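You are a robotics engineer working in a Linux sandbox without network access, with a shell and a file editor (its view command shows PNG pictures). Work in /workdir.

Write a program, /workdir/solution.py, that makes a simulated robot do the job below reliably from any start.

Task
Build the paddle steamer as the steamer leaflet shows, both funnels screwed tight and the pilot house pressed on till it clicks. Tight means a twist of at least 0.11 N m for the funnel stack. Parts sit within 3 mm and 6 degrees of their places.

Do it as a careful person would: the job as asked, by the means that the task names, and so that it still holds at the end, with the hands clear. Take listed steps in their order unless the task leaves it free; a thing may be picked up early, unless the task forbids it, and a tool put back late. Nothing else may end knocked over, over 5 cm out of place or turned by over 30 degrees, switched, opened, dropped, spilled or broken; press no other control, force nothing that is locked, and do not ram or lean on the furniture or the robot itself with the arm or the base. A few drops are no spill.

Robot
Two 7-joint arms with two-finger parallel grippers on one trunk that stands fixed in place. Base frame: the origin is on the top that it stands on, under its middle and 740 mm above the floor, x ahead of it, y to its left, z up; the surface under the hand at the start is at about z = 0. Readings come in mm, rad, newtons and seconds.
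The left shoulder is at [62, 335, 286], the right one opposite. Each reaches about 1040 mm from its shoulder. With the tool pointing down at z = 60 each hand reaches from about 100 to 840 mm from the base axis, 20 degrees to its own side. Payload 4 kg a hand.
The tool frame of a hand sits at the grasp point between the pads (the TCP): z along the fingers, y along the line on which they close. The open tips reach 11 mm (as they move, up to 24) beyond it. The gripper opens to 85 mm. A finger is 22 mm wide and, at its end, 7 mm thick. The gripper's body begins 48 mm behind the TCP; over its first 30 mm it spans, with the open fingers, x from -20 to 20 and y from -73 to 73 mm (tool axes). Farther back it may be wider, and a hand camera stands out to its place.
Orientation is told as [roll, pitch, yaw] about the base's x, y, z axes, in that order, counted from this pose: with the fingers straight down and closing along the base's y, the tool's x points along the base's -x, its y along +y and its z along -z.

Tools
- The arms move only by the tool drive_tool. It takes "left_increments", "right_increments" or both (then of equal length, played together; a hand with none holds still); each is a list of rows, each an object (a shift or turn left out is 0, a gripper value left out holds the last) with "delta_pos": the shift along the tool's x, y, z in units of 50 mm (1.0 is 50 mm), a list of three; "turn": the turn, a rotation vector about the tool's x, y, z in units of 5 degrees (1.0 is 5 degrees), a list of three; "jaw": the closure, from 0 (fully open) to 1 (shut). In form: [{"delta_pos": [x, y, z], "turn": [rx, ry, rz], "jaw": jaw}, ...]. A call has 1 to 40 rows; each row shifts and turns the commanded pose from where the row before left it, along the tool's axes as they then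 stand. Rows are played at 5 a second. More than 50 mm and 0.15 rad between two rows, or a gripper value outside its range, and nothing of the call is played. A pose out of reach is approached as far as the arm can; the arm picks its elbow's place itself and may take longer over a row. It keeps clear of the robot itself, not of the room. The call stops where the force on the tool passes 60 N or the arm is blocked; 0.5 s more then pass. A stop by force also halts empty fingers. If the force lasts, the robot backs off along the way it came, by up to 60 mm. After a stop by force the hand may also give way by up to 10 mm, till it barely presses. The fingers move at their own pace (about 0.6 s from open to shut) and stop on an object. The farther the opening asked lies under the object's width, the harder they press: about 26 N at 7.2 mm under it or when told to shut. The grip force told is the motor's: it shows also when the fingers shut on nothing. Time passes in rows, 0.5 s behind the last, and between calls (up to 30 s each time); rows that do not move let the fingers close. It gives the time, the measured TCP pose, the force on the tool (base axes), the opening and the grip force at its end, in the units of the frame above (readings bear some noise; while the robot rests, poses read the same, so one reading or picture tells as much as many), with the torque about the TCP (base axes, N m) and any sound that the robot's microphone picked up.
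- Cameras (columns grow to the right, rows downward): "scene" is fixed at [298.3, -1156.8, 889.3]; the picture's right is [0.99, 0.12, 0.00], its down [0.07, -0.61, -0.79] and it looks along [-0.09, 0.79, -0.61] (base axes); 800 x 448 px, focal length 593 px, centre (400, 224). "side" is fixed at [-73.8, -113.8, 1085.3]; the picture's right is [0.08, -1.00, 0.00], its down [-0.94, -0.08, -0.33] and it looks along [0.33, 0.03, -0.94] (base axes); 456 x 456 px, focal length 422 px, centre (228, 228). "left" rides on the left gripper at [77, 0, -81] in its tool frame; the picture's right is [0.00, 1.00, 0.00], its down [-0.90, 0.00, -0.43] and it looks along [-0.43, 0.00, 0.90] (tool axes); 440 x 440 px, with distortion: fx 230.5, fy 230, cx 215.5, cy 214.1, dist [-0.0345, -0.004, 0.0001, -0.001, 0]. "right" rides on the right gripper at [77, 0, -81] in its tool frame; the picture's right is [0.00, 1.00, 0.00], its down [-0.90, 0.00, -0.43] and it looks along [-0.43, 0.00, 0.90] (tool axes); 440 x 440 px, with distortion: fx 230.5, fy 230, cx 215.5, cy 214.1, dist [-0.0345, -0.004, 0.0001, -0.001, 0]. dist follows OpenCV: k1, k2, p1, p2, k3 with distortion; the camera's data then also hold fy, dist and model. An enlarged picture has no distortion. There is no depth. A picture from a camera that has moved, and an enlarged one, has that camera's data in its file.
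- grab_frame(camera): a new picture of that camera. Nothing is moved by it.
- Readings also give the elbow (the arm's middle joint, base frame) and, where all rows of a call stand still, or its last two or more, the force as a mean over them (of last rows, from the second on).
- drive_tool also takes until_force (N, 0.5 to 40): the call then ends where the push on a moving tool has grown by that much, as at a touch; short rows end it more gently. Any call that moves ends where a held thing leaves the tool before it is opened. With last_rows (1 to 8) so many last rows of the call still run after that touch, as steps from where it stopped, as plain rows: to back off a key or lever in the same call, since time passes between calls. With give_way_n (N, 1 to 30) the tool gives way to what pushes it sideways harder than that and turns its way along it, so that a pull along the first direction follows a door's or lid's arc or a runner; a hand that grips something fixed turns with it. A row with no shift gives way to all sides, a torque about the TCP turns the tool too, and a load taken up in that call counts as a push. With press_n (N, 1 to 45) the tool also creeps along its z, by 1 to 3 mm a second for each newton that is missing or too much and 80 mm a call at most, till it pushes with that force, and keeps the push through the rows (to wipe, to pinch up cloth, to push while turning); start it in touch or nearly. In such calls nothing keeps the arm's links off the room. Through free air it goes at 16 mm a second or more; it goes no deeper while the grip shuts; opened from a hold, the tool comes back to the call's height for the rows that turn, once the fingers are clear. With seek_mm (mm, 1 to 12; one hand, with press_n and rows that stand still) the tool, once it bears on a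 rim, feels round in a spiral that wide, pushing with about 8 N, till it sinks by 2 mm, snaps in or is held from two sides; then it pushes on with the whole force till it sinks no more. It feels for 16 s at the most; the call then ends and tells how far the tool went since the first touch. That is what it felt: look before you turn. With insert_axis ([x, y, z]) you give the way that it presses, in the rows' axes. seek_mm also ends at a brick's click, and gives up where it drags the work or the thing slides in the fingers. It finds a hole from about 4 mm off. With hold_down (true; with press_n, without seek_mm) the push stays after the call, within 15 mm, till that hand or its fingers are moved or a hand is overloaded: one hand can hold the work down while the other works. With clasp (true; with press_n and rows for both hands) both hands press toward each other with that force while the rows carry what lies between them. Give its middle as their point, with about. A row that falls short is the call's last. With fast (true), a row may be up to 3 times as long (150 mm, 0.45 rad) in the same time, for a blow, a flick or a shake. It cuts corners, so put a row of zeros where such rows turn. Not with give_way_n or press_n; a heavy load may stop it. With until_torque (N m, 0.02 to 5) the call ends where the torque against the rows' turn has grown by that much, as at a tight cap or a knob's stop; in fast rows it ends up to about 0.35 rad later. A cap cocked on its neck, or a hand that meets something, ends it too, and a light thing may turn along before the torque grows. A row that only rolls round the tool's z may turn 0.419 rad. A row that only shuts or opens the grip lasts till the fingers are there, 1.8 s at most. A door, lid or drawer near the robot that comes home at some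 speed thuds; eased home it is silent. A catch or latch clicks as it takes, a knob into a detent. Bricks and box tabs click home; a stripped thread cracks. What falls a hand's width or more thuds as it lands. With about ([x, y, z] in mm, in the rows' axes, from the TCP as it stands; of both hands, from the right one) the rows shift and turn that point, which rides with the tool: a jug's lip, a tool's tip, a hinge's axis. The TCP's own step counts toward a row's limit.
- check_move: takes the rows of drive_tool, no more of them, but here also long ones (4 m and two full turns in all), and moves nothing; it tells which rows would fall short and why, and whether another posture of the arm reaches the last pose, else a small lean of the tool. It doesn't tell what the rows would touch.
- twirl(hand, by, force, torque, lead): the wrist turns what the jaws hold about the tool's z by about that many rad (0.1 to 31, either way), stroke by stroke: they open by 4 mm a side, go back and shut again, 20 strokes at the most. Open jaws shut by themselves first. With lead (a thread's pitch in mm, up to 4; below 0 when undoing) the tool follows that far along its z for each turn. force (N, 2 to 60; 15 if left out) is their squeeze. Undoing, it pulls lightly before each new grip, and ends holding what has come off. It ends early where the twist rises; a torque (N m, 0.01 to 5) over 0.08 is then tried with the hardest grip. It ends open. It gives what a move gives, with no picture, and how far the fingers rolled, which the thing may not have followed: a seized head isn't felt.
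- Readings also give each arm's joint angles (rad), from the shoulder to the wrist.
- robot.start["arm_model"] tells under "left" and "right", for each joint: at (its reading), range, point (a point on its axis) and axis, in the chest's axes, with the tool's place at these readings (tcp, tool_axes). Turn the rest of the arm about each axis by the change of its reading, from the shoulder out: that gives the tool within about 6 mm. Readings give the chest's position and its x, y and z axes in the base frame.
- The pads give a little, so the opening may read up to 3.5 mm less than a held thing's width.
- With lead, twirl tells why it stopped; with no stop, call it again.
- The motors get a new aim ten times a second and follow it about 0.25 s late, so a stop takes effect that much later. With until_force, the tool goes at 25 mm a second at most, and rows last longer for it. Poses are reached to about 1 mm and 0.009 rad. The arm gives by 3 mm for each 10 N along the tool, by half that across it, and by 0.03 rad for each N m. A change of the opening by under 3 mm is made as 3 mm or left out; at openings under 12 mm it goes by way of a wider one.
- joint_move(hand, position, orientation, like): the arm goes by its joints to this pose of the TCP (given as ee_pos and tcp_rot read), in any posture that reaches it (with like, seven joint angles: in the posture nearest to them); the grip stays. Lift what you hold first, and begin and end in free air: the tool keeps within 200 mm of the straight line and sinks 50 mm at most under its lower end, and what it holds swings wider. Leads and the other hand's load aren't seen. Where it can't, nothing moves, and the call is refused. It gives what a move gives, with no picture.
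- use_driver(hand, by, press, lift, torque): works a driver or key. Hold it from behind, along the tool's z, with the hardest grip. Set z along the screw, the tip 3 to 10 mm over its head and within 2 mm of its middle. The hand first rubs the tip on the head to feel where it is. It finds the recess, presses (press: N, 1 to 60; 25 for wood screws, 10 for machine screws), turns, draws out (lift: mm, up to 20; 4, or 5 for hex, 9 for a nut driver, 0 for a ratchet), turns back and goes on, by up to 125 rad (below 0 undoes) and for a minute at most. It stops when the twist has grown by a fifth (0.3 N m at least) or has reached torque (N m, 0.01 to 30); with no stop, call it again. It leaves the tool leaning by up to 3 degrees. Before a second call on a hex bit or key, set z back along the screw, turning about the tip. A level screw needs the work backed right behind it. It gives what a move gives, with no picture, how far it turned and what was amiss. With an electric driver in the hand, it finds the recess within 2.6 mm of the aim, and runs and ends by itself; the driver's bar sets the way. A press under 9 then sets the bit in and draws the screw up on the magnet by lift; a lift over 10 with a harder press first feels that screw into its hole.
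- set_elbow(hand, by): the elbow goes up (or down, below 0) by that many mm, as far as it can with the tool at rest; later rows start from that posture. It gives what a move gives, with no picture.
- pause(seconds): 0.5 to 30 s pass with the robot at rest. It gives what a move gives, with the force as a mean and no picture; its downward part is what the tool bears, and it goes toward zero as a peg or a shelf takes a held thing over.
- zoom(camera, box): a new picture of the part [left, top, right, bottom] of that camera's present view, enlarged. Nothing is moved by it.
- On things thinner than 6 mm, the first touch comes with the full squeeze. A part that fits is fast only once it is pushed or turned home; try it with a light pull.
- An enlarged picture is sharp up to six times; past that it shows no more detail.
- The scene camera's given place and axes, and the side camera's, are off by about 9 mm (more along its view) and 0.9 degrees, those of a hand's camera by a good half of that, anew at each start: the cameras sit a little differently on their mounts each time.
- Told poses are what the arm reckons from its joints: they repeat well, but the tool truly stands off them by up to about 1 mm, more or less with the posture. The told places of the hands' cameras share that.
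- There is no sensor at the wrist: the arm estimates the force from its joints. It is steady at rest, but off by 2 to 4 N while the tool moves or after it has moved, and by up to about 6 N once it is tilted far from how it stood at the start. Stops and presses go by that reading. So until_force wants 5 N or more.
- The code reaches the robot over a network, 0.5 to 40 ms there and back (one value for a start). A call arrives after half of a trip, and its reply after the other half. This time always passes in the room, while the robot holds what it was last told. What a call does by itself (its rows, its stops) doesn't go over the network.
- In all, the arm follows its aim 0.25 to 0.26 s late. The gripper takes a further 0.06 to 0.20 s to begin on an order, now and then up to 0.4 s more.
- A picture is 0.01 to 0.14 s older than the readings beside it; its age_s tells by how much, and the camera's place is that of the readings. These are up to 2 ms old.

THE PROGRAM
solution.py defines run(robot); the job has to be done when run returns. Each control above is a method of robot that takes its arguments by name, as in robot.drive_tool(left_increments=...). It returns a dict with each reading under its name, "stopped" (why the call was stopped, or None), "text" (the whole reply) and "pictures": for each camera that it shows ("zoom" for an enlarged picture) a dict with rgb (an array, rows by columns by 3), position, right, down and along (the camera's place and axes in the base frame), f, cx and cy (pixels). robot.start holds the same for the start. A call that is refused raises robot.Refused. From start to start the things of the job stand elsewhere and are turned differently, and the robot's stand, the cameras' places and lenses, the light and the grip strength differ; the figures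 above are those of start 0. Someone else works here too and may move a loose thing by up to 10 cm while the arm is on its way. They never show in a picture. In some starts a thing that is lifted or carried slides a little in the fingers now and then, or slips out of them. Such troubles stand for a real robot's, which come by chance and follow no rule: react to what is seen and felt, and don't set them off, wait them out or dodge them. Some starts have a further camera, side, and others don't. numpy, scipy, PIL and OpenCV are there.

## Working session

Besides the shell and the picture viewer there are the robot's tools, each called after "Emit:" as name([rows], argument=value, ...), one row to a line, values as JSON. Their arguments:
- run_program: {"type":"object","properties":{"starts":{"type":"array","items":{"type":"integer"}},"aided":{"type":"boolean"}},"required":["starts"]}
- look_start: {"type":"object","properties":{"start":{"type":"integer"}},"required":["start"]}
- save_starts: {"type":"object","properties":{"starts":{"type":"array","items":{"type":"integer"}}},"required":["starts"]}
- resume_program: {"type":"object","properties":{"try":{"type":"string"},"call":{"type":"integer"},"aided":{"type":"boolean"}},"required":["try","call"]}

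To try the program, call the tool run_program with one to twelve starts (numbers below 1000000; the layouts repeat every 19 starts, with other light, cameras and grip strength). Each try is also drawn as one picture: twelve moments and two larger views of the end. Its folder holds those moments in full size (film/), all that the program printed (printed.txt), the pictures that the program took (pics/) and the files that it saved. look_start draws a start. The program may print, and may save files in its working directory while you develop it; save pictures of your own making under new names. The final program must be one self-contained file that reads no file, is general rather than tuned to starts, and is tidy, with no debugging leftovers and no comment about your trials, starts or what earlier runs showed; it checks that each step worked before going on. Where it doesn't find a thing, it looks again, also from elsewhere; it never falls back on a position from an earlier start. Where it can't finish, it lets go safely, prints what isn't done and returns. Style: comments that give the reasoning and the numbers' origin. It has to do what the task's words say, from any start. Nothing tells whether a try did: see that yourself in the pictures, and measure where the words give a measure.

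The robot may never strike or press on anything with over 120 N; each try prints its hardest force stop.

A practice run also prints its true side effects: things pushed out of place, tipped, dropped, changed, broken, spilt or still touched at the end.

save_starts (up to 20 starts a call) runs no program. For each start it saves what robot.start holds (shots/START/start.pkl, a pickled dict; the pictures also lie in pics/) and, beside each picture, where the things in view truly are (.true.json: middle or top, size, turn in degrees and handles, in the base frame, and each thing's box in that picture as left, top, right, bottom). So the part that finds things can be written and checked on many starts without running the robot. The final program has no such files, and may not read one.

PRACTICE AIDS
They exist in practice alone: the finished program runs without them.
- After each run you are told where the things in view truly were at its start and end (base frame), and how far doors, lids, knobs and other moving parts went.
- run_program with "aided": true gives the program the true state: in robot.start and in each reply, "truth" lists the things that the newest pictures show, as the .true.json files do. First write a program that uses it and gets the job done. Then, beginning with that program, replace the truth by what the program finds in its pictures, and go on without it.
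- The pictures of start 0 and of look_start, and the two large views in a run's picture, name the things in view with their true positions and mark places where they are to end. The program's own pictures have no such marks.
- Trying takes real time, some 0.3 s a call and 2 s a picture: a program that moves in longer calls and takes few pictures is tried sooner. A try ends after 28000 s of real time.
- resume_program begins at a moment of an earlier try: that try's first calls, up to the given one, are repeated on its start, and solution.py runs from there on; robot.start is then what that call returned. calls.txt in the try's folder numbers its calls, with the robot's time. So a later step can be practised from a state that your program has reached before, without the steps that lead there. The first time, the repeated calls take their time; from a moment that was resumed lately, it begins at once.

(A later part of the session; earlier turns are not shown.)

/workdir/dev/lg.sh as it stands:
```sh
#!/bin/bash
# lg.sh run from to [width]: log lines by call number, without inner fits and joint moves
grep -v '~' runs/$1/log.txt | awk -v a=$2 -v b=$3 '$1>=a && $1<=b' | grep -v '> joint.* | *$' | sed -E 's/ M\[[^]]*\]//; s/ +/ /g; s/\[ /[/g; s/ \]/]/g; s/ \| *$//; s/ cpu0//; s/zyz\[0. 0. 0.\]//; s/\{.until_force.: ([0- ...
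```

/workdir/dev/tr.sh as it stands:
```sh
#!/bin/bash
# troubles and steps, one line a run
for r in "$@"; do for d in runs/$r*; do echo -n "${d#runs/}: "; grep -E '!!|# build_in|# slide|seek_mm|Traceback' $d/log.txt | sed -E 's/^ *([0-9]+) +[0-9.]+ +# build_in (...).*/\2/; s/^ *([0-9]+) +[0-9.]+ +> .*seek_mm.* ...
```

Emit:
run_program(starts=[115,116,117,118,119,120,121,122])

```text
start 115: the program ran to its end; ended at 1470 s after 838 calls; force stops 0; side effects: none; picture: runs/025_start115/film.png
truly, at the start (base frame, mm): steamer hull middle [267.0, 79.0, 54.0], turned -157.0 degrees; saloon block middle [211.0, 309.0, 24.0], turned -164.0 degrees; promenade deck middle [336.0, 375.0, 21.0], turned -89.0 degrees; berth block middle [175.0, -340.0, 20.0], turned -98.0 degrees; steamer roof middle [324.0, -290.0, 26.0], turned -94.0 degrees; paddle wheel middle [384.0, 605.0, 24.0], turned -106.0 degrees; toy barrel middle [416.0, 403.0, 24.0], turned 167.0 degrees; toy barrel middle [436.0, 354.0, 24.0], turned 99.0 degrees; toy flagstaff middle [374.0, -163.0, 44.0], turned -7.0 degrees; funnel stack middle [246.0, -399.0, 20.0], turned 154.0 degrees; funnel stack middle [250.0, -187.0, 21.0], turned -158.0 degrees; pilot house middle [369.0, -404.0, 24.0], turned 13.0 degrees; steamer leaflet middle [600.0, 309.0, 133.0], turned -91.0 degrees; tower leaflet middle [604.0, -175.0, 133.0], turned -90.0 degrees; deck board middle [341.0, 378.0, 9.0], turned -89.0 degrees; fittings board middle [329.0, -286.0, 9.0], turned -94.0 degrees
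truly, at the end (base frame, mm): steamer hull middle [266.0, 81.0, 54.0], turned -159.0 degrees; saloon block middle [273.0, 84.0, 39.0], turned -159.0 degrees; promenade deck middle [270.0, 83.0, 58.0], turned -159.0 degrees; berth block middle [274.0, 84.0, 75.0], turned -159.0 degrees; steamer roof middle [269.0, 82.0, 96.0], turned -159.0 degrees; paddle wheel middle [392.0, 130.0, 30.0], turned 21.0 degrees; toy barrel middle [174.0, 28.0, 33.0], turned 9.0 degrees; toy barrel middle [162.0, 57.0, 33.0], turned 112.0 degrees; toy flagstaff middle [140.0, 31.0, 59.0], turned -160.0 degrees; funnel stack middle [316.0, 101.0, 122.0], turned -107.0 degrees; funnel stack middle [268.0, 82.0, 122.0], turned -128.0 degrees; pilot house middle [225.0, 66.0, 111.0], turned -70.0 degrees
truly, parts that move: mitre lock knob turns from 0 (shut) to 120 (open) degrees: 0 at the start, 0 to 0 on the way, 0 at the end; mitre gauge head turns from 0 (shut) to 60 (open) degrees: 0 at the start, 0 to 0 on the way, 0 at the end

start 116: the program ran to its end; ended at 1328 s after 736 calls; force stops 0; side effects: none; picture: runs/025_start116/film.png
truly, at the start (base frame, mm): steamer hull middle [266.0, 126.0, 54.0], turned 30.0 degrees; saloon block middle [180.0, 443.0, 24.0], turned -36.0 degrees; promenade deck middle [315.0, 426.0, 21.0], turned -90.0 degrees; berth block middle [191.0, -100.0, 22.0], turned 131.0 degrees; steamer roof middle [223.0, -223.0, 23.0], turned -5.0 degrees; paddle wheel middle [424.0, 550.0, 33.0], turned 46.0 degrees; toy barrel middle [385.0, 437.0, 24.0], turned -95.0 degrees; toy barrel middle [294.0, 541.0, 24.0], turned 129.0 degrees; toy flagstaff middle [279.0, -67.0, 44.0], turned 41.0 degrees; funnel stack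 middle [422.0, -151.0, 21.0], turned 161.0 degrees; funnel stack middle [330.0, -305.0, 21.0], turned 134.0 degrees; pilot house middle [362.0, -189.0, 24.0], turned -71.0 degrees; tower leaflet middle [604.0, -75.0, 133.0], turned -90.0 degrees; steamer leaflet middle [584.0, 386.0, 133.0], turned -90.0 degrees; fittings board middle [299.0, -184.0, 9.0], turned -90.0 degrees; deck board middle [320.0, 429.0, 9.0], turned -90.0 degrees
truly, at the end (base frame, mm): steamer hull middle [270.0, 131.0, 54.0], turned 24.0 degrees; saloon block middle [264.0, 128.0, 39.0], turned 24.0 degrees; promenade deck middle [266.0, 129.0, 58.0], turned 24.0 degrees; berth block middle [263.0, 128.0, 75.0], turned 24.0 degrees; steamer roof middle [268.0, 130.0, 96.0], turned 24.0 degrees; paddle wheel middle [146.0, 76.0, 30.0], turned -156.0 degrees; toy barrel middle [361.0, 188.0, 33.0], turned -151.0 degrees; toy barrel middle [373.0, 159.0, 33.0], turned 108.0 degrees; toy flagstaff middle [394.0, 186.0, 59.0], turned 25.0 degrees; funnel stack middle [221.0, 109.0, 122.0], turned 166.0 degrees; funnel stack middle [268.0, 130.0, 122.0], turned 80.0 degrees; pilot house middle [311.0, 149.0, 111.0], turned -66.0 degrees
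truly, parts that move: mitre lock knob turns from 0 (shut) to 120 (open) degrees: -0 at the start, -0 to -0 on the way, -0 at the end

start 117: the program ran to its end; ended at 1739 s after 962 calls; force stops 0; side effects: none; picture: runs/025_start117/film.png
truly, at the start (base frame, mm): steamer hull middle [265.0, -18.0, 54.0], turned -121.0 degrees; saloon block middle [195.0, 363.0, 24.0], turned 60.0 degrees; promenade deck middle [309.0, 300.0, 21.0], turned -85.0 degrees; berth block middle [180.0, -443.0, 22.0], turned -149.0 degrees; steamer roof middle [380.0, -333.0, 18.0], turned -94.0 degrees; paddle wheel middle [427.0, 344.0, 33.0], turned 40.0 degrees; toy barrel middle [409.0, 232.0, 24.0], turned 147.0 degrees; toy barrel middle [361.0, 338.0, 24.0], turned -174.0 degrees; toy flagstaff middle [229.0, -357.0, 44.0], turned 26.0 degrees; funnel stack middle [202.0, -262.0, 20.0], turned 162.0 degrees; funnel stack middle [459.0, -431.0, 19.0], turned -42.0 degrees; pilot house middle [276.0, -264.0, 24.0], turned -56.0 degrees; tower leaflet middle [604.0, -275.0, 133.0], turned -90.0 degrees; fittings board middle [312.0, -373.0, 9.0], turned -89.0 degrees; steamer leaflet middle [595.0, 199.0, 133.0], turned -92.0 degrees; long notched log middle [407.0, -750.0, 145.0], turned -91.0 degrees
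truly, at the end (base frame, mm): steamer hull middle [262.0, -27.0, 54.0], turned -127.0 degrees; saloon block middle [266.0, -21.0, 39.0], turned -127.0 degrees; promenade deck middle [265.0, -23.0, 58.0], turned -127.0 degrees; berth block middle [267.0, -21.0, 75.0], turned -127.0 degrees; steamer roof middle [264.0, -25.0, 96.0], turned -127.0 degrees; paddle wheel middle [344.0, 80.0, 30.0], turned 53.0 degrees; toy barrel middle [211.0, -121.0, 33.0], turned 126.0 degrees; toy barrel middle [185.0, -102.0, 33.0], turned 131.0 degrees; toy flagstaff middle [180.0, -134.0, 59.0], turned -124.0 degrees; funnel stack middle [295.0, 16.0, 122.0], turned -23.0 degrees; funnel stack middle [263.0, -25.0, 122.0], turned 34.0 degrees; pilot house middle [235.0, -62.0, 111.0], turned 142.0 degrees

start 118: the program ran to its end; ended at 1480 s after 827 calls; force stops 0; side effects: none; picture: runs/025_start118/film.png
truly, at the start (base frame, mm): steamer hull middle [308.0, 94.0, 54.0], turned 29.0 degrees; saloon block middle [178.0, 441.0, 24.0], turned 6.0 degrees; promenade deck middle [296.0, 468.0, 21.0], turned -86.0 degrees; berth block middle [265.0, -173.0, 22.0], turned 93.0 degrees; steamer roof middle [450.0, -273.0, 22.0], turned 98.0 degrees; paddle wheel middle [390.0, 556.0, 33.0], turned -86.0 degrees; toy barrel middle [269.0, 350.0, 24.0], turned -5.0 degrees; toy barrel middle [177.0, 354.0, 24.0], turned -72.0 degrees; toy flagstaff middle [332.0, -353.0, 35.0], turned -5.0 degrees; funnel stack middle [105.0, -91.0, 12.0], turned -175.0 degrees; funnel stack middle [253.0, -299.0, 21.0], turned 165.0 degrees; pilot house middle [415.0, -87.0, 24.0], turned -37.0 degrees; tower leaflet middle [604.0, -125.0, 133.0], turned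 -90.0 degrees; fittings board middle [336.0, -194.0, 9.0], turned -92.0 degrees; steamer leaflet middle [596.0, 329.0, 133.0], turned -91.0 degrees; deck board middle [301.0, 470.0, 9.0], turned -86.0 degrees
truly, at the end (base frame, mm): steamer hull middle [308.0, 83.0, 54.0], turned 22.0 degrees; saloon block middle [301.0, 80.0, 39.0], turned 22.0 degrees; promenade deck middle [304.0, 81.0, 58.0], turned 22.0 degrees; berth block middle [301.0, 80.0, 75.0], turned 22.0 degrees; steamer roof middle [305.0, 82.0, 96.0], turned 22.0 degrees; paddle wheel middle [182.0, 33.0, 30.0], turned -158.0 degrees; toy barrel middle [412.0, 108.0, 33.0], turned -50.0 degrees; toy barrel middle [400.0, 138.0, 33.0], turned -70.0 degrees; toy flagstaff middle [434.0, 134.0, 59.0], turned 23.0 degrees; funnel stack middle [306.0, 83.0, 122.0], turned -10.0 degrees; funnel stack middle [258.0, 63.0, 122.0], turned 164.0 degrees; pilot house middle [349.0, 99.0, 111.0], turned 23.0 degrees

start 119: the program ran to its end; ended at 1499 s after 836 calls; force stops 0; side effects: none; picture: runs/025_start119/film.png
truly, at the start (base frame, mm): steamer hull middle [274.0, 35.0, 54.0], turned -158.0 degrees; saloon block middle [183.0, 325.0, 24.0], turned 72.0 degrees; promenade deck middle [316.0, 372.0, 21.0], turned -94.0 degrees; berth block middle [205.0, -252.0, 22.0], turned 150.0 degrees; steamer roof middle [312.0, -259.0, 26.0], turned -92.0 degrees; paddle wheel middle [422.0, 478.0, 33.0], turned -136.0 degrees; toy barrel middle [331.0, 247.0, 24.0], turned -85.0 degrees; toy barrel middle [491.0, 192.0, 11.0], turned -88.0 degrees; toy flagstaff middle [187.0, -158.0, 44.0], turned -139.0 degrees; funnel stack middle [458.0, -155.0, 20.0],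 turned 98.0 degrees; funnel stack middle [216.0, -350.0, 21.0], turned 119.0 degrees; pilot house middle [331.0, -95.0, 14.0], turned -171.0 degrees; tower leaflet middle [604.0, -175.0, 133.0], turned -90.0 degrees; steamer leaflet middle [604.0, 285.0, 133.0], turned -90.0 degrees; fittings board middle [317.0, -255.0, 9.0], turned -92.0 degrees; deck board middle [321.0, 374.0, 9.0], turned -94.0 degrees
truly, at the end (base frame, mm): steamer hull middle [274.0, 39.0, 54.0], turned -161.0 degrees; saloon block middle [280.0, 41.0, 39.0], turned -161.0 degrees; promenade deck middle [278.0, 40.0, 58.0], turned -161.0 degrees; berth block middle [281.0, 41.0, 75.0], turned -162.0 degrees; steamer roof middle [276.0, 40.0, 96.0], turned -162.0 degrees; paddle wheel middle [402.0, 81.0, 30.0], turned -161.0 degrees; toy barrel middle [178.0, -10.0, 33.0], turned -80.0 degrees; toy barrel middle [168.0, 21.0, 33.0], turned -145.0 degrees; toy flagstaff middle [145.0, -4.0, 59.0], turned -160.0 degrees; funnel stack middle [275.0, 40.0, 122.0], turned -115.0 degrees; funnel stack middle [325.0, 56.0, 122.0], turned 97.0 degrees; pilot house middle [232.0, 25.0, 111.0], turned -162.0 degrees

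start 120: the program ran to its end; ended at 1456 s after 825 calls; force stops 0; side effects: none; picture: runs/025_start120/film.png
truly, at the start (base frame, mm): steamer hull middle [267.0, 60.0, 54.0], turned 159.0 degrees; saloon block middle [188.0, 388.0, 24.0], turned -60.0 degrees; promenade deck middle [324.0, 363.0, 21.0], turned -96.0 degrees; berth block middle [179.0, -196.0, 22.0], turned -142.0 degrees; steamer roof middle [411.0, -390.0, 18.0], turned -179.0 degrees; paddle wheel middle [448.0, 479.0, 33.0], turned -75.0 degrees; toy barrel middle [320.0, 490.0, 24.0], turned 140.0 degrees; toy barrel middle [435.0, 238.0, 24.0], turned 138.0 degrees; toy flagstaff middle [241.0, -406.0, 44.0], turned 56.0 degrees; funnel stack middle [304.0, -397.0, 20.0], turned 33.0 degrees; funnel stack middle [485.0, -130.0, 12.0], turned 39.0 degrees; pilot house middle [378.0, -257.0, 24.0], turned -36.0 degrees; tower leaflet middle [604.0, -175.0, 133.0], turned -90.0 degrees; steamer leaflet middle [604.0, 285.0, 133.0], turned -90.0 degrees; fittings board middle [330.0, -281.0, 9.0], turned -85.0 degrees; deck board middle [329.0, 365.0, 9.0], turned -96.0 degrees
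truly, at the end (base frame, mm): steamer hull middle [266.0, 60.0, 54.0], turned 159.0 degrees; saloon block middle [273.0, 58.0, 39.0], turned 159.0 degrees; promenade deck middle [271.0, 59.0, 58.0], turned 159.0 degrees; berth block middle [273.0, 57.0, 75.0], turned 159.0 degrees; steamer roof middle [269.0, 59.0, 96.0], turned 159.0 degrees; paddle wheel middle [392.0, 12.0, 30.0], turned -21.0 degrees; toy barrel middle [173.0, 113.0, 33.0], turned 103.0 degrees; toy barrel middle [162.0, 84.0, 33.0], turned 11.0 degrees; toy flagstaff middle [140.0, 108.0, 59.0], turned 157.0 degrees; funnel stack middle [317.0, 41.0, 122.0], turned -9.0 degrees; funnel stack middle [268.0, 59.0, 122.0], turned 47.0 degrees; pilot house middle [226.0, 76.0, 111.0], turned 69.0 degrees
truly, parts that move: mitre lock knob turns from 0 (shut) to 120 (open) degrees: -0 at the start, -0 to -0 on the way, -0 at the end; mitre gauge head turns from 0 (shut) to 60 (open) degrees: -0 at the start, -0 to -0 on the way, -0 at the end

start 121: the program ran to its end; ended at 1345 s after 764 calls; force stops 0; side effects: none; picture: runs/025_start121/film.png
truly, at the start (base frame, mm): steamer hull middle [224.0, 123.0, 54.0], turned 153.0 degrees; saloon block middle [154.0, 481.0, 24.0], turned -132.0 degrees; promenade deck middle [263.0, 408.0, 21.0], turned -92.0 degrees; berth block middle [125.0, -103.0, 22.0], turned -138.0 degrees; steamer roof middle [373.0, -82.0, 18.0], turned -113.0 degrees; paddle wheel middle [292.0, 645.0, 24.0], turned 78.0 degrees; toy barrel middle [172.0, 311.0, 24.0], turned -13.0 degrees; toy barrel middle [320.0, 413.0, 24.0], turned -18.0 degrees; toy flagstaff middle [258.0, -100.0, 44.0], turned -177.0 degrees; funnel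 stack middle [287.0, -332.0, 19.0], turned -41.0 degrees; funnel stack middle [192.0, -297.0, 21.0], turned 135.0 degrees; pilot house middle [324.0, -204.0, 24.0], turned 63.0 degrees; steamer leaflet middle [545.0, 357.0, 133.0], turned -88.0 degrees; tower leaflet middle [554.0, -125.0, 133.0], turned -90.0 degrees; fittings board middle [275.0, -197.0, 9.0], turned -86.0 degrees; deck board middle [268.0, 410.0, 9.0], turned -92.0 degrees
truly, at the end (base frame, mm): steamer hull middle [228.0, 123.0, 54.0], turned 152.0 degrees; saloon block middle [234.0, 119.0, 39.0], turned 152.0 degrees; promenade deck middle [231.0, 121.0, 58.0], turned 152.0 degrees; berth block middle [235.0, 119.0, 75.0], turned 152.0 degrees; steamer roof middle [231.0, 122.0, 96.0], turned 152.0 degrees; paddle wheel middle [347.0, 59.0, 30.0], turned 152.0 degrees; toy barrel middle [126.0, 158.0, 33.0], turned -61.0 degrees; toy barrel middle [141.0, 187.0, 33.0], turned -172.0 degrees; toy flagstaff middle [108.0, 187.0, 59.0], turned 152.0 degrees; funnel stack middle [229.0, 122.0, 122.0], turned 135.0 degrees; funnel stack middle [275.0, 97.0, 122.0], turned 35.0 degrees; pilot house middle [189.0, 144.0, 111.0], turned 151.0 degrees

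start 122: the program ran to its end; ended at 2055 s after 1133 calls; force stops 0; side effects: none; picture: runs/025_start122/film.png
truly, at the start (base frame, mm): steamer hull middle [259.0, 10.0, 54.0], turned -156.0 degrees; saloon block middle [180.0, 266.0, 23.0], turned 106.0 degrees; promenade deck middle [324.0, 308.0, 21.0], turned -91.0 degrees; berth block middle [296.0, -390.0, 22.0], turned -2.0 degrees; steamer roof middle [349.0, -258.0, 24.0], turned -67.0 degrees; paddle wheel middle [443.0, 450.0, 30.0], turned -179.0 degrees; toy barrel middle [288.0, 437.0, 24.0], turned -29.0 degrees; toy barrel middle [425.0, 193.0, 24.0], turned -54.0 degrees; toy flagstaff middle [464.0, -305.0, 44.0], turned 157.0 degrees; funnel stack middle [311.0, -458.0, 16.0], turned 9.0 degrees; funnel stack middle [185.0, -125.0, 12.0], turned -89.0 degrees; pilot house middle [433.0, -373.0, 24.0], turned 13.0 degrees; tower leaflet middle [604.0, -225.0, 133.0], turned -90.0 degrees; fittings board middle [319.0, -315.0, 9.0], turned -88.0 degrees; steamer leaflet middle [590.0, 280.0, 133.0], turned -92.0 degrees; long notched log middle [442.0, -700.0, 145.0], turned -90.0 degrees
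truly, at the end (base frame, mm): steamer hull middle [271.0, 21.0, 54.0], turned -163.0 degrees; saloon block middle [278.0, 23.0, 39.0], turned -162.0 degrees; promenade deck middle [275.0, 22.0, 58.0], turned -163.0 degrees; berth block middle [278.0, 23.0, 75.0], turned -163.0 degrees; steamer roof middle [274.0, 22.0, 96.0], turned -163.0 degrees; paddle wheel middle [400.0, 61.0, 30.0], turned -163.0 degrees; toy barrel middle [165.0, 5.0, 33.0], turned -82.0 degrees; toy barrel middle [174.0, -25.0, 33.0], turned -65.0 degrees; toy flagstaff middle [141.0, -19.0, 59.0], turned -164.0 degrees; funnel stack middle [273.0, 21.0, 122.0], turned -36.0 degrees; funnel stack middle [323.0, 36.0, 122.0], turned -57.0 degrees; pilot house middle [229.0, 8.0, 111.0], turned 107.0 degrees
truly, parts that move: mitre gauge head turns from 0 (shut) to 60 (open) degrees: -0 at the start, -0 to -0 on the way, -0 at the end
```

```bash
cd /workdir; W=700 dev/tr.sh 025; cat dev/seats.sh; for d in runs/025*; do echo -n "${d#runs/}: "; grep -E '= wrench|# tighten' $d/log.txt | sed -E 's/.*= wrench ([-0-9.]+).*/\1/; s/.*# tighten.*/|/' | tr '\n' ' '; grep -ciE 'click|snap' $d/log.txt; done
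```

```text
025_start115: BAR BAR WHE DROP SAL DROP DEC DROP [325 SLIDE] BER ROO FUN FUN [575 pick_up: jaws did not close well on the funnel s0 ] [585 pick_up: jaws did not close well on the funnel s1 ] FLA HOU FLIP DROP [796 seek] 

025_start116: BAR BAR WHE DROP SAL DEC BER DROP ROO FLIP DROP FUN FUN FLA HOU DROP [712 seek] 

025_start117: BAR BAR WHE SAL DROP [219 seek] DEC BER DROP ROO DROP FUN FUN [606 slip s0 ] FLA HOU FLIP DROP 

025_start118: BAR [63 reach: barrel gone s0 ] BAR WHE DROP [172 SLIDE] [191 reach: otherwise s1 ] [191 SLIDE] SAL FLIP DROP DEC DROP [353 SLIDE] BER DROP [441 SLIDE] ROO FUN [606 seek] FUN [629 reach: funnel gone s2 ] FLA HOU [786 seek] 

025_start119: BAR BAR WHE SAL DROP DEC BER DROP ROO DROP [452 SLIDE] FUN FUN FLA DROP HOU 

025_start120: BAR BAR WHE DROP SAL [216 reach: otherwise s0 ] DEC DROP BER DROP [367 reach: otherwise s1 ] ROO FLIP DROP [480 reach: right arm can't get there s2 ] FUN FUN FLA HOU 

025_start121: BAR [85 seek] BAR WHE DROP [143 slip s0 ] SAL DEC DROP BER ROO DROP [386 SLIDE] FUN FUN FLA HOU DROP 

025_start122: BAR BAR WHE DROP SAL DROP [253 seek] DEC [295 slip s0 ] BER FLIP DROP [417 pick_up: jaws did not close well on the berth block s1 ] [427 pick_up: jaws did not close well on the berth block s2 ] [439 slip s3 ] [446 reach: left arm can't get there s4 ] [454 reach: left arm can't get there s5 ] [493 slip s6 ] [545 pick_up: jaws did not close well on the berth block s7 ] [559 slip s8 ] ROO FUN [714 fit_on: funnel is held off the wrist's axis s9 ] [739 side_look: hull gone s10 ] FUN [821 plan: noroom s11 ] FLA DROP [940 pick_up: jaws did not close well on the flagstaff s12 ] [946 reach: otherwise s13 ] HOU 

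#!/bin/bash
# per run: feel_down heights, offsets after seating, wrench readings, sounds
for d in runs/$1*; do echo -n "${d#runs/}: "; grep -E "# build_in|= feel_down|# fit_on|# set_down|# press|heard:|= offset|= wrench|# review" $d/log.txt | awk -v all=${ALL:-0} '/# build_in/{printf "; %s", substr($5,1,3); show=all||($5~/FUN|FLA|HOU/)} /# review/{printf "; REV"; show=1} show&&/# fit_on/{printf " fit"} show&&/# set_down/{printf " set"} /# press/{printf " press"} /= wrench/{printf " w%s", $5} show&&/= feel_down/{printf " %.1f", $5} /heard:/{sub(/.*heard: /,""); printf " [%s]", substr($0,1,6)} show&&/= offset/{s=sprintf(" (%.1f %.1f %.1f %.1f)", $5,$6,$7,$8); if ($5<15 && s!=last) printf "%s", s; last=s}' | cut -c1-${W:-900}; echo; done
025_start115: | 0.08 0.20 | 0.16 0.21 1
025_start116: | 0.15 0.16 | 0.15 0.17 1
025_start117: | 0.15 0.17 | 0.19 0.22 1
025_start118: | 0.08 0.22 | 0.25 1
025_start119: | 0.20 | 0.26 1
025_start120: | 0.11 0.26 | 0.18 0.19 1
025_start121: | 0.14 0.29 | 0.16 0.18 1
025_start122: | 0.13 0.27 | 0.15 0.23 1
```

View /workdir/runs/025_start122/film.png

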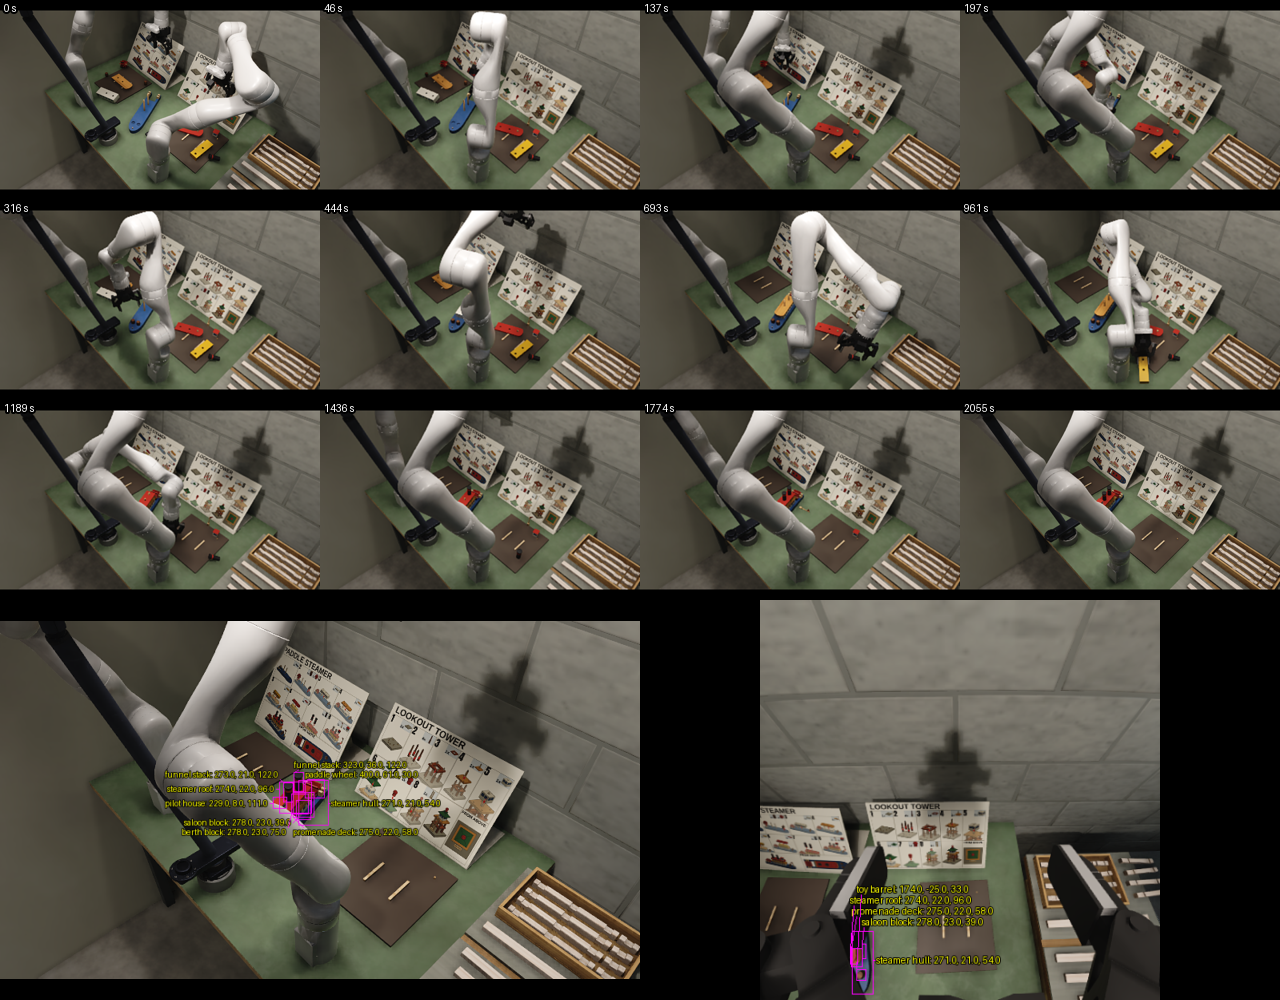

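```bash
cd /workdir; dev/lg.sh 025_start115 562 596 190 | grep -vE ' fit |offset|# reach|# pick_up' | head -24; echo; dev/lg.sh 025_start122 690 740 190 | grep -vE ' fit |offset|# reach|# pick_up' | head -50
```

```text
 562 936.4 = build_in False cpu13
 562 936.4 # build_in FUNNEL [-2. 0. 96.] 
 562 936.4 # plan FUNNEL@[249. -186. 21.] [-2. 0. 96.] 
 562 936.4 = plan plan FUNNEL right cost 10.1 w22 tip[0.8 0. 21.3] tilt30 [240. -200. 9.] zyz[60. 0. 0.]
 565 943.7 > drive r 1 [303. -328.5 758.3] tilt60 gap85.0/0 F[-0.7 2.5 -0.5] err[0.05 0.15 0.06]
 570 958.5 > drive r 27 u12 [256.3 -198.9 67.5] tilt58 gap38.4/0 F[-1.2 1.2 1.5] err[-0.72 1.04 -0.46]
 572 960.9 > drive r 8 u12 [256.4 -199.3 33.5] tilt57 gap38.4/0 F[-0.7 -1.5 0.5] err[-0.69 0.48 -0.67]
 574 962.2 > drive r 1 [256.3 -199.3 33.3] tilt57 gap24.0/27 F[-0.9 -1.7 0.8] err[-0.79 0.48 -0.87]
 575 963.1 > drive r 1 [256.3 -199.3 33.3] tilt57 gap38.4/0 F[-0.9 -1.7 0.7] err[-0.79 0.48 -0.87]
 575 963.1 !! pick_up Trouble the jaws did not close well on the funnel s0 
 575 963.1 # plan FUNNEL@[250. -187. 21.] [-2. 0. 96.] 
 575 963.1 = plan plan FUNNEL right cost 10.4 w22 tip[0.8 0. 21.3] tilt30 [240. -200. 9.] zyz[60. 0. 0.]
 576 965.9 > drive r 9 [256.6 -199.2 197.9] tilt57 gap38.4/0 F[-1.2 1. 0.7] err[-0.49 0.58 0.28]
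 577 967.0 > drive r 1 [256.6 -199.1 197.3] tilt57 gap85.0/0 F[-2.7 0. -1.4] err[-0.49 0.68 -0.32]
 580 974.0 > drive r 27 u12 [255.7 -198.7 67.7] tilt58 gap37.6/0 F[-0.7 0.8 2.] err[-0.82 1.06 -0.26]
 582 976.5 > drive r 8 u12 [255.8 -199.5 33.6] tilt58 gap37.6/0 F[0. 2.3 0.3] err[-0.67 0.48 -0.49]
 584 978.0 > drive r 1 [255.8 -199.6 33.8] tilt58 gap24.0/27 F[0.2 2.1 0.4] err[-0.67 0.38 -0.29]
 585 979.0 > drive r 1 [255.8 -199.6 33.8] tilt58 gap37.2/0 F[0.1 2.2 0.3] err[-0.67 0.38 -0.29]
 585 979.0 !! pick_up Trouble the jaws did not close well on the funnel s1 
 585 979.0 # plan FUNNEL@[250. -187. 21.] [-2. 0. 96.] 
 585 979.0 = plan plan FUNNEL right cost 11.2 w22 tip[-2.5 0. 22.5] tilt45 [240. -200. 9.] zyz[60. 0. 0.]
 586 981.8 > drive r 9 [255.7 -199.5 197.4] tilt57 gap37.2/0 F[1. -0.3 -0.7] err[-0.77 0.48 -0.3]
 587 982.9 > drive r 1 [255.8 -199.4 197.3] tilt57 gap85.0/0 F[1.1 -0.1 -0.1] err[-0.67 0.58 -0.4]
 591 999.1 > drive r 27 u12 [255.2 -197.7 71.4] tilt42 gap37.6/0 F[-2.1 0.5 1.6] err[0.23 -0.37 -0.38]

 691 1132.9 > drive l 11 u12 [220.7 -239.3 96.9] tilt0 gap42.4/0 F[0.2 0.2 1.6] err[0.11 0.68 0.1]
 693 1135.4 > drive l 6 u12 [220.3 -239.6 74.4] tilt0 gap42.4/0 F[0.6 1.1 1.] err[-0.29 0.41 0.56]
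 695 1137.3 > drive l 1 [220.3 -239.5 74.3] tilt0 gap25.7/26 F[0.7 1.1 1.1] err[-0.29 0.51 0.46]
 696 1137.3 e2427+2 grip FUNNEL change [0.11 -0.12 -0.09 -0.71 0.44 -0.] share 0.92 best 0.92
 697 1138.8 > drive l 4 [220.9 -239.7 89.1] tilt0 gap25.7/26 F[0. 1. -1.8] err[0.31 0.31 0.26]
 698 1140.7 > drive l 6 [220.5 -239.1 200.5] tilt0 gap25.7/26 F[-0.5 0. -0.1] err[-0.09 0.91 0.34]
 698 1140.7 # fit_on left [-54. 0. 96.] 
 699 1146.6 # side_look left HULL@[261. 10. 54.]
 703 1149.7 = side_look .. cpu1
 704 1149.7 e2432+20 grip FUNNEL change [1.97 0.8 0.28 -0.1 -0.51 -0.05] share 0.56 best 0.93
 707 1153.2 > drive l 6 u12 [309.9 29.8 179.4] tilt1 gap25.7/26 F[0.3 0.7 1.] err[-0.15 0.32 0.62]
 708 1153.2 e2456+2 grip FUNNEL change [-0.11 0.05 -0.29 -0.1 -0.01 0.] share 0.91 best 0.91
 711 1154.9 > drive l 2 u12 [310.1 30.2 176.3] tilt1 gap25.7/26 F[0.7 1. 0.4] err[-0.01 0.72 0.69]
 711 1154.9 # feel_down left [310.1 29.5 160.6] zyz[127.7 178.8 -89.3] 12
 712 1158.0 > drive l 20 u8 [310.1 30.3 169.7] tilt1 gap25.7/26 F[0.4 1.7 0.9] err[-0.01 0.82 13.09] STOP stopped in row 13 (left hand): the force on the tool changed by as much as was asked
 713 1159.8 > drive l 15 u8 [310.4 29.8 169.8] tilt1 gap25.7/26 F[-0.2 2.5 0.2] err[0.29 0.32 14.1] STOP stopped in row 6 (left hand): the force on the tool changed by as much as was asked; 
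 713 1159.8 = feel_down 9.19
 714 1159.8 e2462+2 grip FUNNEL change [0.26 -0.4 0.06 0.19 0.35 -0.01] share 0.91 best 0.91
 714 1159.8 !! fit_on NoWay the funnel is held off the wrist's axis s9 
 714 1159.8 # set_down left
 715 1161.1 > drive l 2 [310.6 28.6 201.5] tilt1 gap25.7/26 F[0.1 0.2 -0.7] err[0.2 -1.2 0.43]
 717 1164.2 e2465+20 grip FUNNEL change [3.03 1.08 0.73 -0.23 3.77 -0.06] share 0.88 best 0.92
 718 1169.7 > drive l 22 u12 [219. -241.7 97.8] tilt4 gap25.7/26 F[0.2 0.7 2.] err[-0.29 -0.69 -1.]
 719 1169.7 e2486+20 grip FUNNEL change [0.61 -0.06 -0.46 -0.02 0.63 -0.01] share 0.88 best 0.90
 720 1172.0 > drive l 5 u12 [219. -241.3 81.] tilt5 gap25.7/26 F[0.6 -0.1 2.5] err[-0.38 -0.3 -0.4]
 720 1172.0 # feel_down left [219.4 -241. 71.4] zyz[-134.2 175.2 -14.1] 0
 721 1175.3 > drive l 15 u8 [219.5 -241.2 74.3] tilt5 gap25.7/26 F[0.6 0.2 2.5] err[0.12 -0.2 6.9] STOP stopped in row 14 (left hand): the force on the tool changed by as much as was asked; 
 722 1177.4 > drive l 8 u8 [219.2 -241.2 74.2] tilt5 gap25.7/26 F[0.8 0.1 2.2] err[-0.18 -0.2 6.9] STOP stopped in row 8 (left hand): the force on the tool changed by as much as was asked; t
 722 1177.4 = feel_down 2.80
 722 1177.4 # let_go left 26
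 723 1178.3 > drive l 1 [219.1 -240.8 74.] tilt5 gap42.4/0 F[1. -0.4 1.6] err[-0.1 0.4 -0.2]
 723 1178.3 # plan FUNNEL@[220. -240. 36.] [-54. 0. 96.] 
 723 1178.3 = plan plan FUNNEL left cost 7.0 w26 tip[0. 0. 40.] tilt0 direct
 724 1180.1 > drive l 5 [219.1 -240.5 160.5] tilt5 gap42.4/0 F[0.4 -0.3 0.1] err[-0.1 0.7 0.26]
 725 1181.2 > drive l 1 [219.2 -240.9 160.4] tilt5 gap85.0/0 F[0.5 0.5 1.] err[0. 0.3 0.16]
 728 1186.3 > drive l 14 u12 [219.7 -239.4 96.6] tilt0 gap42.1/0 F[0.9 1.2 1.2] err[0.06 0.57 0.15]
 730 1188.5 > drive l 6 u12 [220. -239.2 73.9] tilt0 gap42.1/0 F[0.9 -0.1 1.] err[-0.02 0.44 0.37]
 732 1190.2 > drive l 1 [219.9 -239.1 73.8] tilt0 gap25.7/26 F[0.7 -0.2 1.3] err[-0.12 0.54 0.27]
 733 1190.2 e2529+2 grip FUNNEL change [0. 0. -0.11 -0.63 -0.1 -0.] share 0.90 best 0.91
 734 1191.8 > drive l 4 [220.3 -239.6 89.] tilt0 gap25.7/26 F[0.3 0.3 -1.7] err[0.28 0.04 0.47]
 735 1194.3 > drive l 6 [219.8 -239.1 200.5] tilt0 gap25.7/26 F[0.7 0.1 -0.5] err[-0.22 0.54 -0.36]
 735 1194.3 # fit_on left [-54. 0. 96.] 
 736 1197.0 # side_look left HULL@[262. 11. 55.]
 739 1198.1 !! side_look Trouble the hull is not where it was s10 
 739 1198.1 # regain HULL@[262. 11. 55.]
```

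```bash
cd /workdir; dev/lg.sh 025_start122 395 565 170 | grep -E '= plan|!!|find|gap[0-9.]+/2[0-9].*$' | grep -vE 'drive . ([2-9]|1[0-9]|2[0-9]) ' | head -50
```

```text
 405 620.4 = plan plan BERTH right cost 8.2 w42.0 tip[0.2 -0. -3.5] tilt60 [127. -480. 62.] zyz[-0. 90. 180.] cpu8
 417 648.6 !! pick_up Trouble the jaws did not close well on the berth block s1 
 417 648.6 = plan plan BERTH right cost 8.8 w42.0 tip[13. -0. -0.8] tilt60 [127. -480. 62.] zyz[-0. 90. 180.] cpu7
 426 665.9 > drive r 1 [142. -476.5 94.] tilt31 gap44.0/25 F[-0.6 -0.5 3.5] err[0.45 0.44 0.56]
 427 667.2 !! pick_up Trouble the jaws did not close well on the berth block s2 
 427 667.2 = plan plan BERTH right cost 9.8 w42.0 tip[24.2 -0. 6.5] tilt60 [127. -480. 62.] zyz[-0. 90. 180.] cpu8
 436 684.9 > drive r 1 [137.8 -483.3 105.1] tilt31 gap42.1/26 F[1.4 0.4 -1.] err[0.06 -0.06 0.49]
 439 688.4 !! pick_up Trouble the berth block slipped out of the fingers s3 
 444 695.4 e1918 find BERTH [36.5 -539.1 21.] [28.3 -529. 21.] zyz[-51.1 90. 90.] merit=1.34
 444 695.4 = plan plan BERTH left cost 15.8 w26.0 tip[34.2 -4.5 13.] tilt90 [151.3 -486.5 62.] zyz[150. 90. -180.] cpu1
 446 706.5 !! reach NoWay the left arm can't get there s4 
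 452 720.9 e1947 find BERTH [36.7 -539.3 21.] [28.5 -529.2 21.] zyz[-51.1 90. -90.] merit=1.27
 452 720.9 = plan plan BERTH left cost 16.6 w26.0 tip[-34.2 -8.5 13.] tilt90 [151.3 -486.5 62.] zyz[150. 90. 0.] cpu1
 454 733.0 !! reach NoWay the left arm can't get there s5 
 461 745.6 e1984 find BERTH [36.8 -539.3 20.9] [28.7 -529.2 20.9] zyz[-51.1 90. -90.] merit=1.26
 461 745.6 = plan plan BERTH left cost 18.2 w26.0 tip[-34.2 4.5 13.] tilt90 [151.3 -486.5 62.] zyz[150. 90. 0.] cpu1
 474 775.5 > drive l 1 [80.4 -505.1 30.] tilt60 gap25.9/26 F[-0.9 -3. 1.1] err[-0.52 -0.32 0.7]
 491 802.9 > drive l 40 u8 [141.7 -472.4 250.9] tilt28 gap25.9/26 F[-0.5 -2. 0.2] err[-0.05 4.81 38.1] | left hand out of reach, approached as far as the arm can: row 1 (
 492 811.4 > drive l 40 u8 [140.3 -474.4 211.7] tilt28 gap25.9/26 F[0.1 -1. 0.9] err[-1.45 2.81 38.9]
 493 817.2 > drive l 40 u8 [139. -475.9 185.] tilt28 gap0.0/21 F[-1. -1.9 1.4] err[-2.75 1.31 52.2] STOP stopped in row 28 (left hand): the held thing left the tool; the 
 493 817.2 !! feel_down Trouble the berth block slipped out of the fingers s6 
 500 834.1 e2088 find BERTH [145.8 -435.5 26.2] [155.4 -444.2 27.2] zyz[137.8 94.1 86.] merit=1.33
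 500 834.1 = plan plan BERTH right cost 10.8 w26.0 tip[-41.1 -0.5 13.] tilt90 [146.5 -468.7 62.] zyz[-120. 90. 0.] cpu1
 510 850.3 > drive r 1 [185.4 -390.3 41.1] tilt56 gap25.9/26 F[0. 0.4 0.5] err[0.22 -0.27 -1.15]
 532 882.2 = plan plan BERTH right cost 10.1 w26.0 tip[40.7 0.8 13.] tilt90 [433.5 -111.3 62.] zyz[60. 90. 0.] cpu9
 544 913.9 > drive r 1 [149.7 -486.9 41.2] tilt30 gap33.5/23 F[0.6 0.3 0.2] err[-0.36 0.06 -0.4]
 545 914.8 !! pick_up Trouble the jaws did not close well on the berth block s7 
 545 914.8 = plan plan BERTH right cost 10.2 w42.0 tip[-34.2 0. -3.5] tilt60 [127. -480. 62.] zyz[0. 90. 0.] cpu7
 554 933.8 > drive r 1 [141.8 -476.7 114.6] tilt30 gap42.1/26 F[0.3 0.1 -0.2] err[-0.02 0.19 -0.08]
 559 940.4 !! set_down Trouble the berth block slipped out of the fingers s8 
 564 947.8 e2210 find BERTH [150.2 -402.1 18.6] [151.3 -402. 5.6] zyz[-173.8 5.1 39.9] merit=1.43
 564 947.8 = plan plan BERTH right cost 11.2 w42.0 tip[-25.6 -0. 14.6] tilt45 direct cpu1
```

```bash
cd /workdir; dev/lg.sh 025_start122 478 493 420 | grep -vE ' fit |grip' ; grep -h "out of reach\|fell short\|falls short" runs/02[2-5]*/log.txt | wc -l; grep -c "out of reach" runs/02[2-5]*/log.txt | grep -v ':0'
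```

```text
 478 778.8 > drive l 7 [80.2 -504. 167.8] tilt60 gap25.9/26 F[-0.8 -1. -2.3] err[-0.72 0.78 2.29]
 478 778.8 # set_down left [151.3 -486.5 62.] zyz[150. 90. 0.]
 482 791.8 REFUSED joint_move it found no way there; nothing moved {'position': array([144.29, -473.42, 252.62]), 'orientation': array([-0. , -0.53, -2.09]), 'like': array([1.33, 1.12, 0.02, 0.28, -0.39, 1.36, -2.36])} [0.81 0.59 0.02 0.87 -0.23 1.34 -0.76]
 487 800.3 > drive l 24 u12 [142.8 -473. 251.5] tilt28 gap25.9/26 F[-0.2 -1.9 0.1] err[0.95 3.92 111.84] | left hand out of reach, approached as far as the arm can: row 1 (row 1: joint 4 at its end (1 is at the shoulder); short by 4.0 mm and 0.052 rad)
 490 802.1 > drive l 27 u12 [141.6 -472.4 251.8] tilt28 gap25.9/26 F[-0.2 -1.9 -0.2] err[-0.15 4.81 129.45] | left hand out of reach, approached as far as the arm can: row 1 (row 1: joint 4 at its end (1 is at the shoulder); short by 5.0 mm and 0.035 rad)
 490 802.1 # feel_down left [141.8 -477.2 112.4] zyz[-121.8 154.1 -1.7] 0
 491 802.9 > drive l 40 u8 [141.7 -472.4 250.9] tilt28 gap25.9/26 F[-0.5 -2. 0.2] err[-0.05 4.81 38.1] | left hand out of reach, approached as far as the arm can: row 1 (row 1: joint 4 at its end (1 is at the shoulder); short by 5.0 mm and 0.035 rad)
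 492 811.4 > drive l 40 u8 [140.3 -474.4 211.7] tilt28 gap25.9/26 F[0.1 -1. 0.9] err[-1.45 2.81 38.9]
 493 817.2 > drive l 40 u8 [139. -475.9 185.] tilt28 gap0.0/21 F[-1. -1.9 1.4] err[-2.75 1.31 52.2] STOP stopped in row 28 (left hand): the held thing left the tool; the commanded pose is now the measured one
 493 817.2 !! feel_down Trouble the berth block slipped out of the fingers s6 
 493 817.2 # regain BERTH@[137. -481. 133.]
3
runs/025_start122/log.txt:3
```

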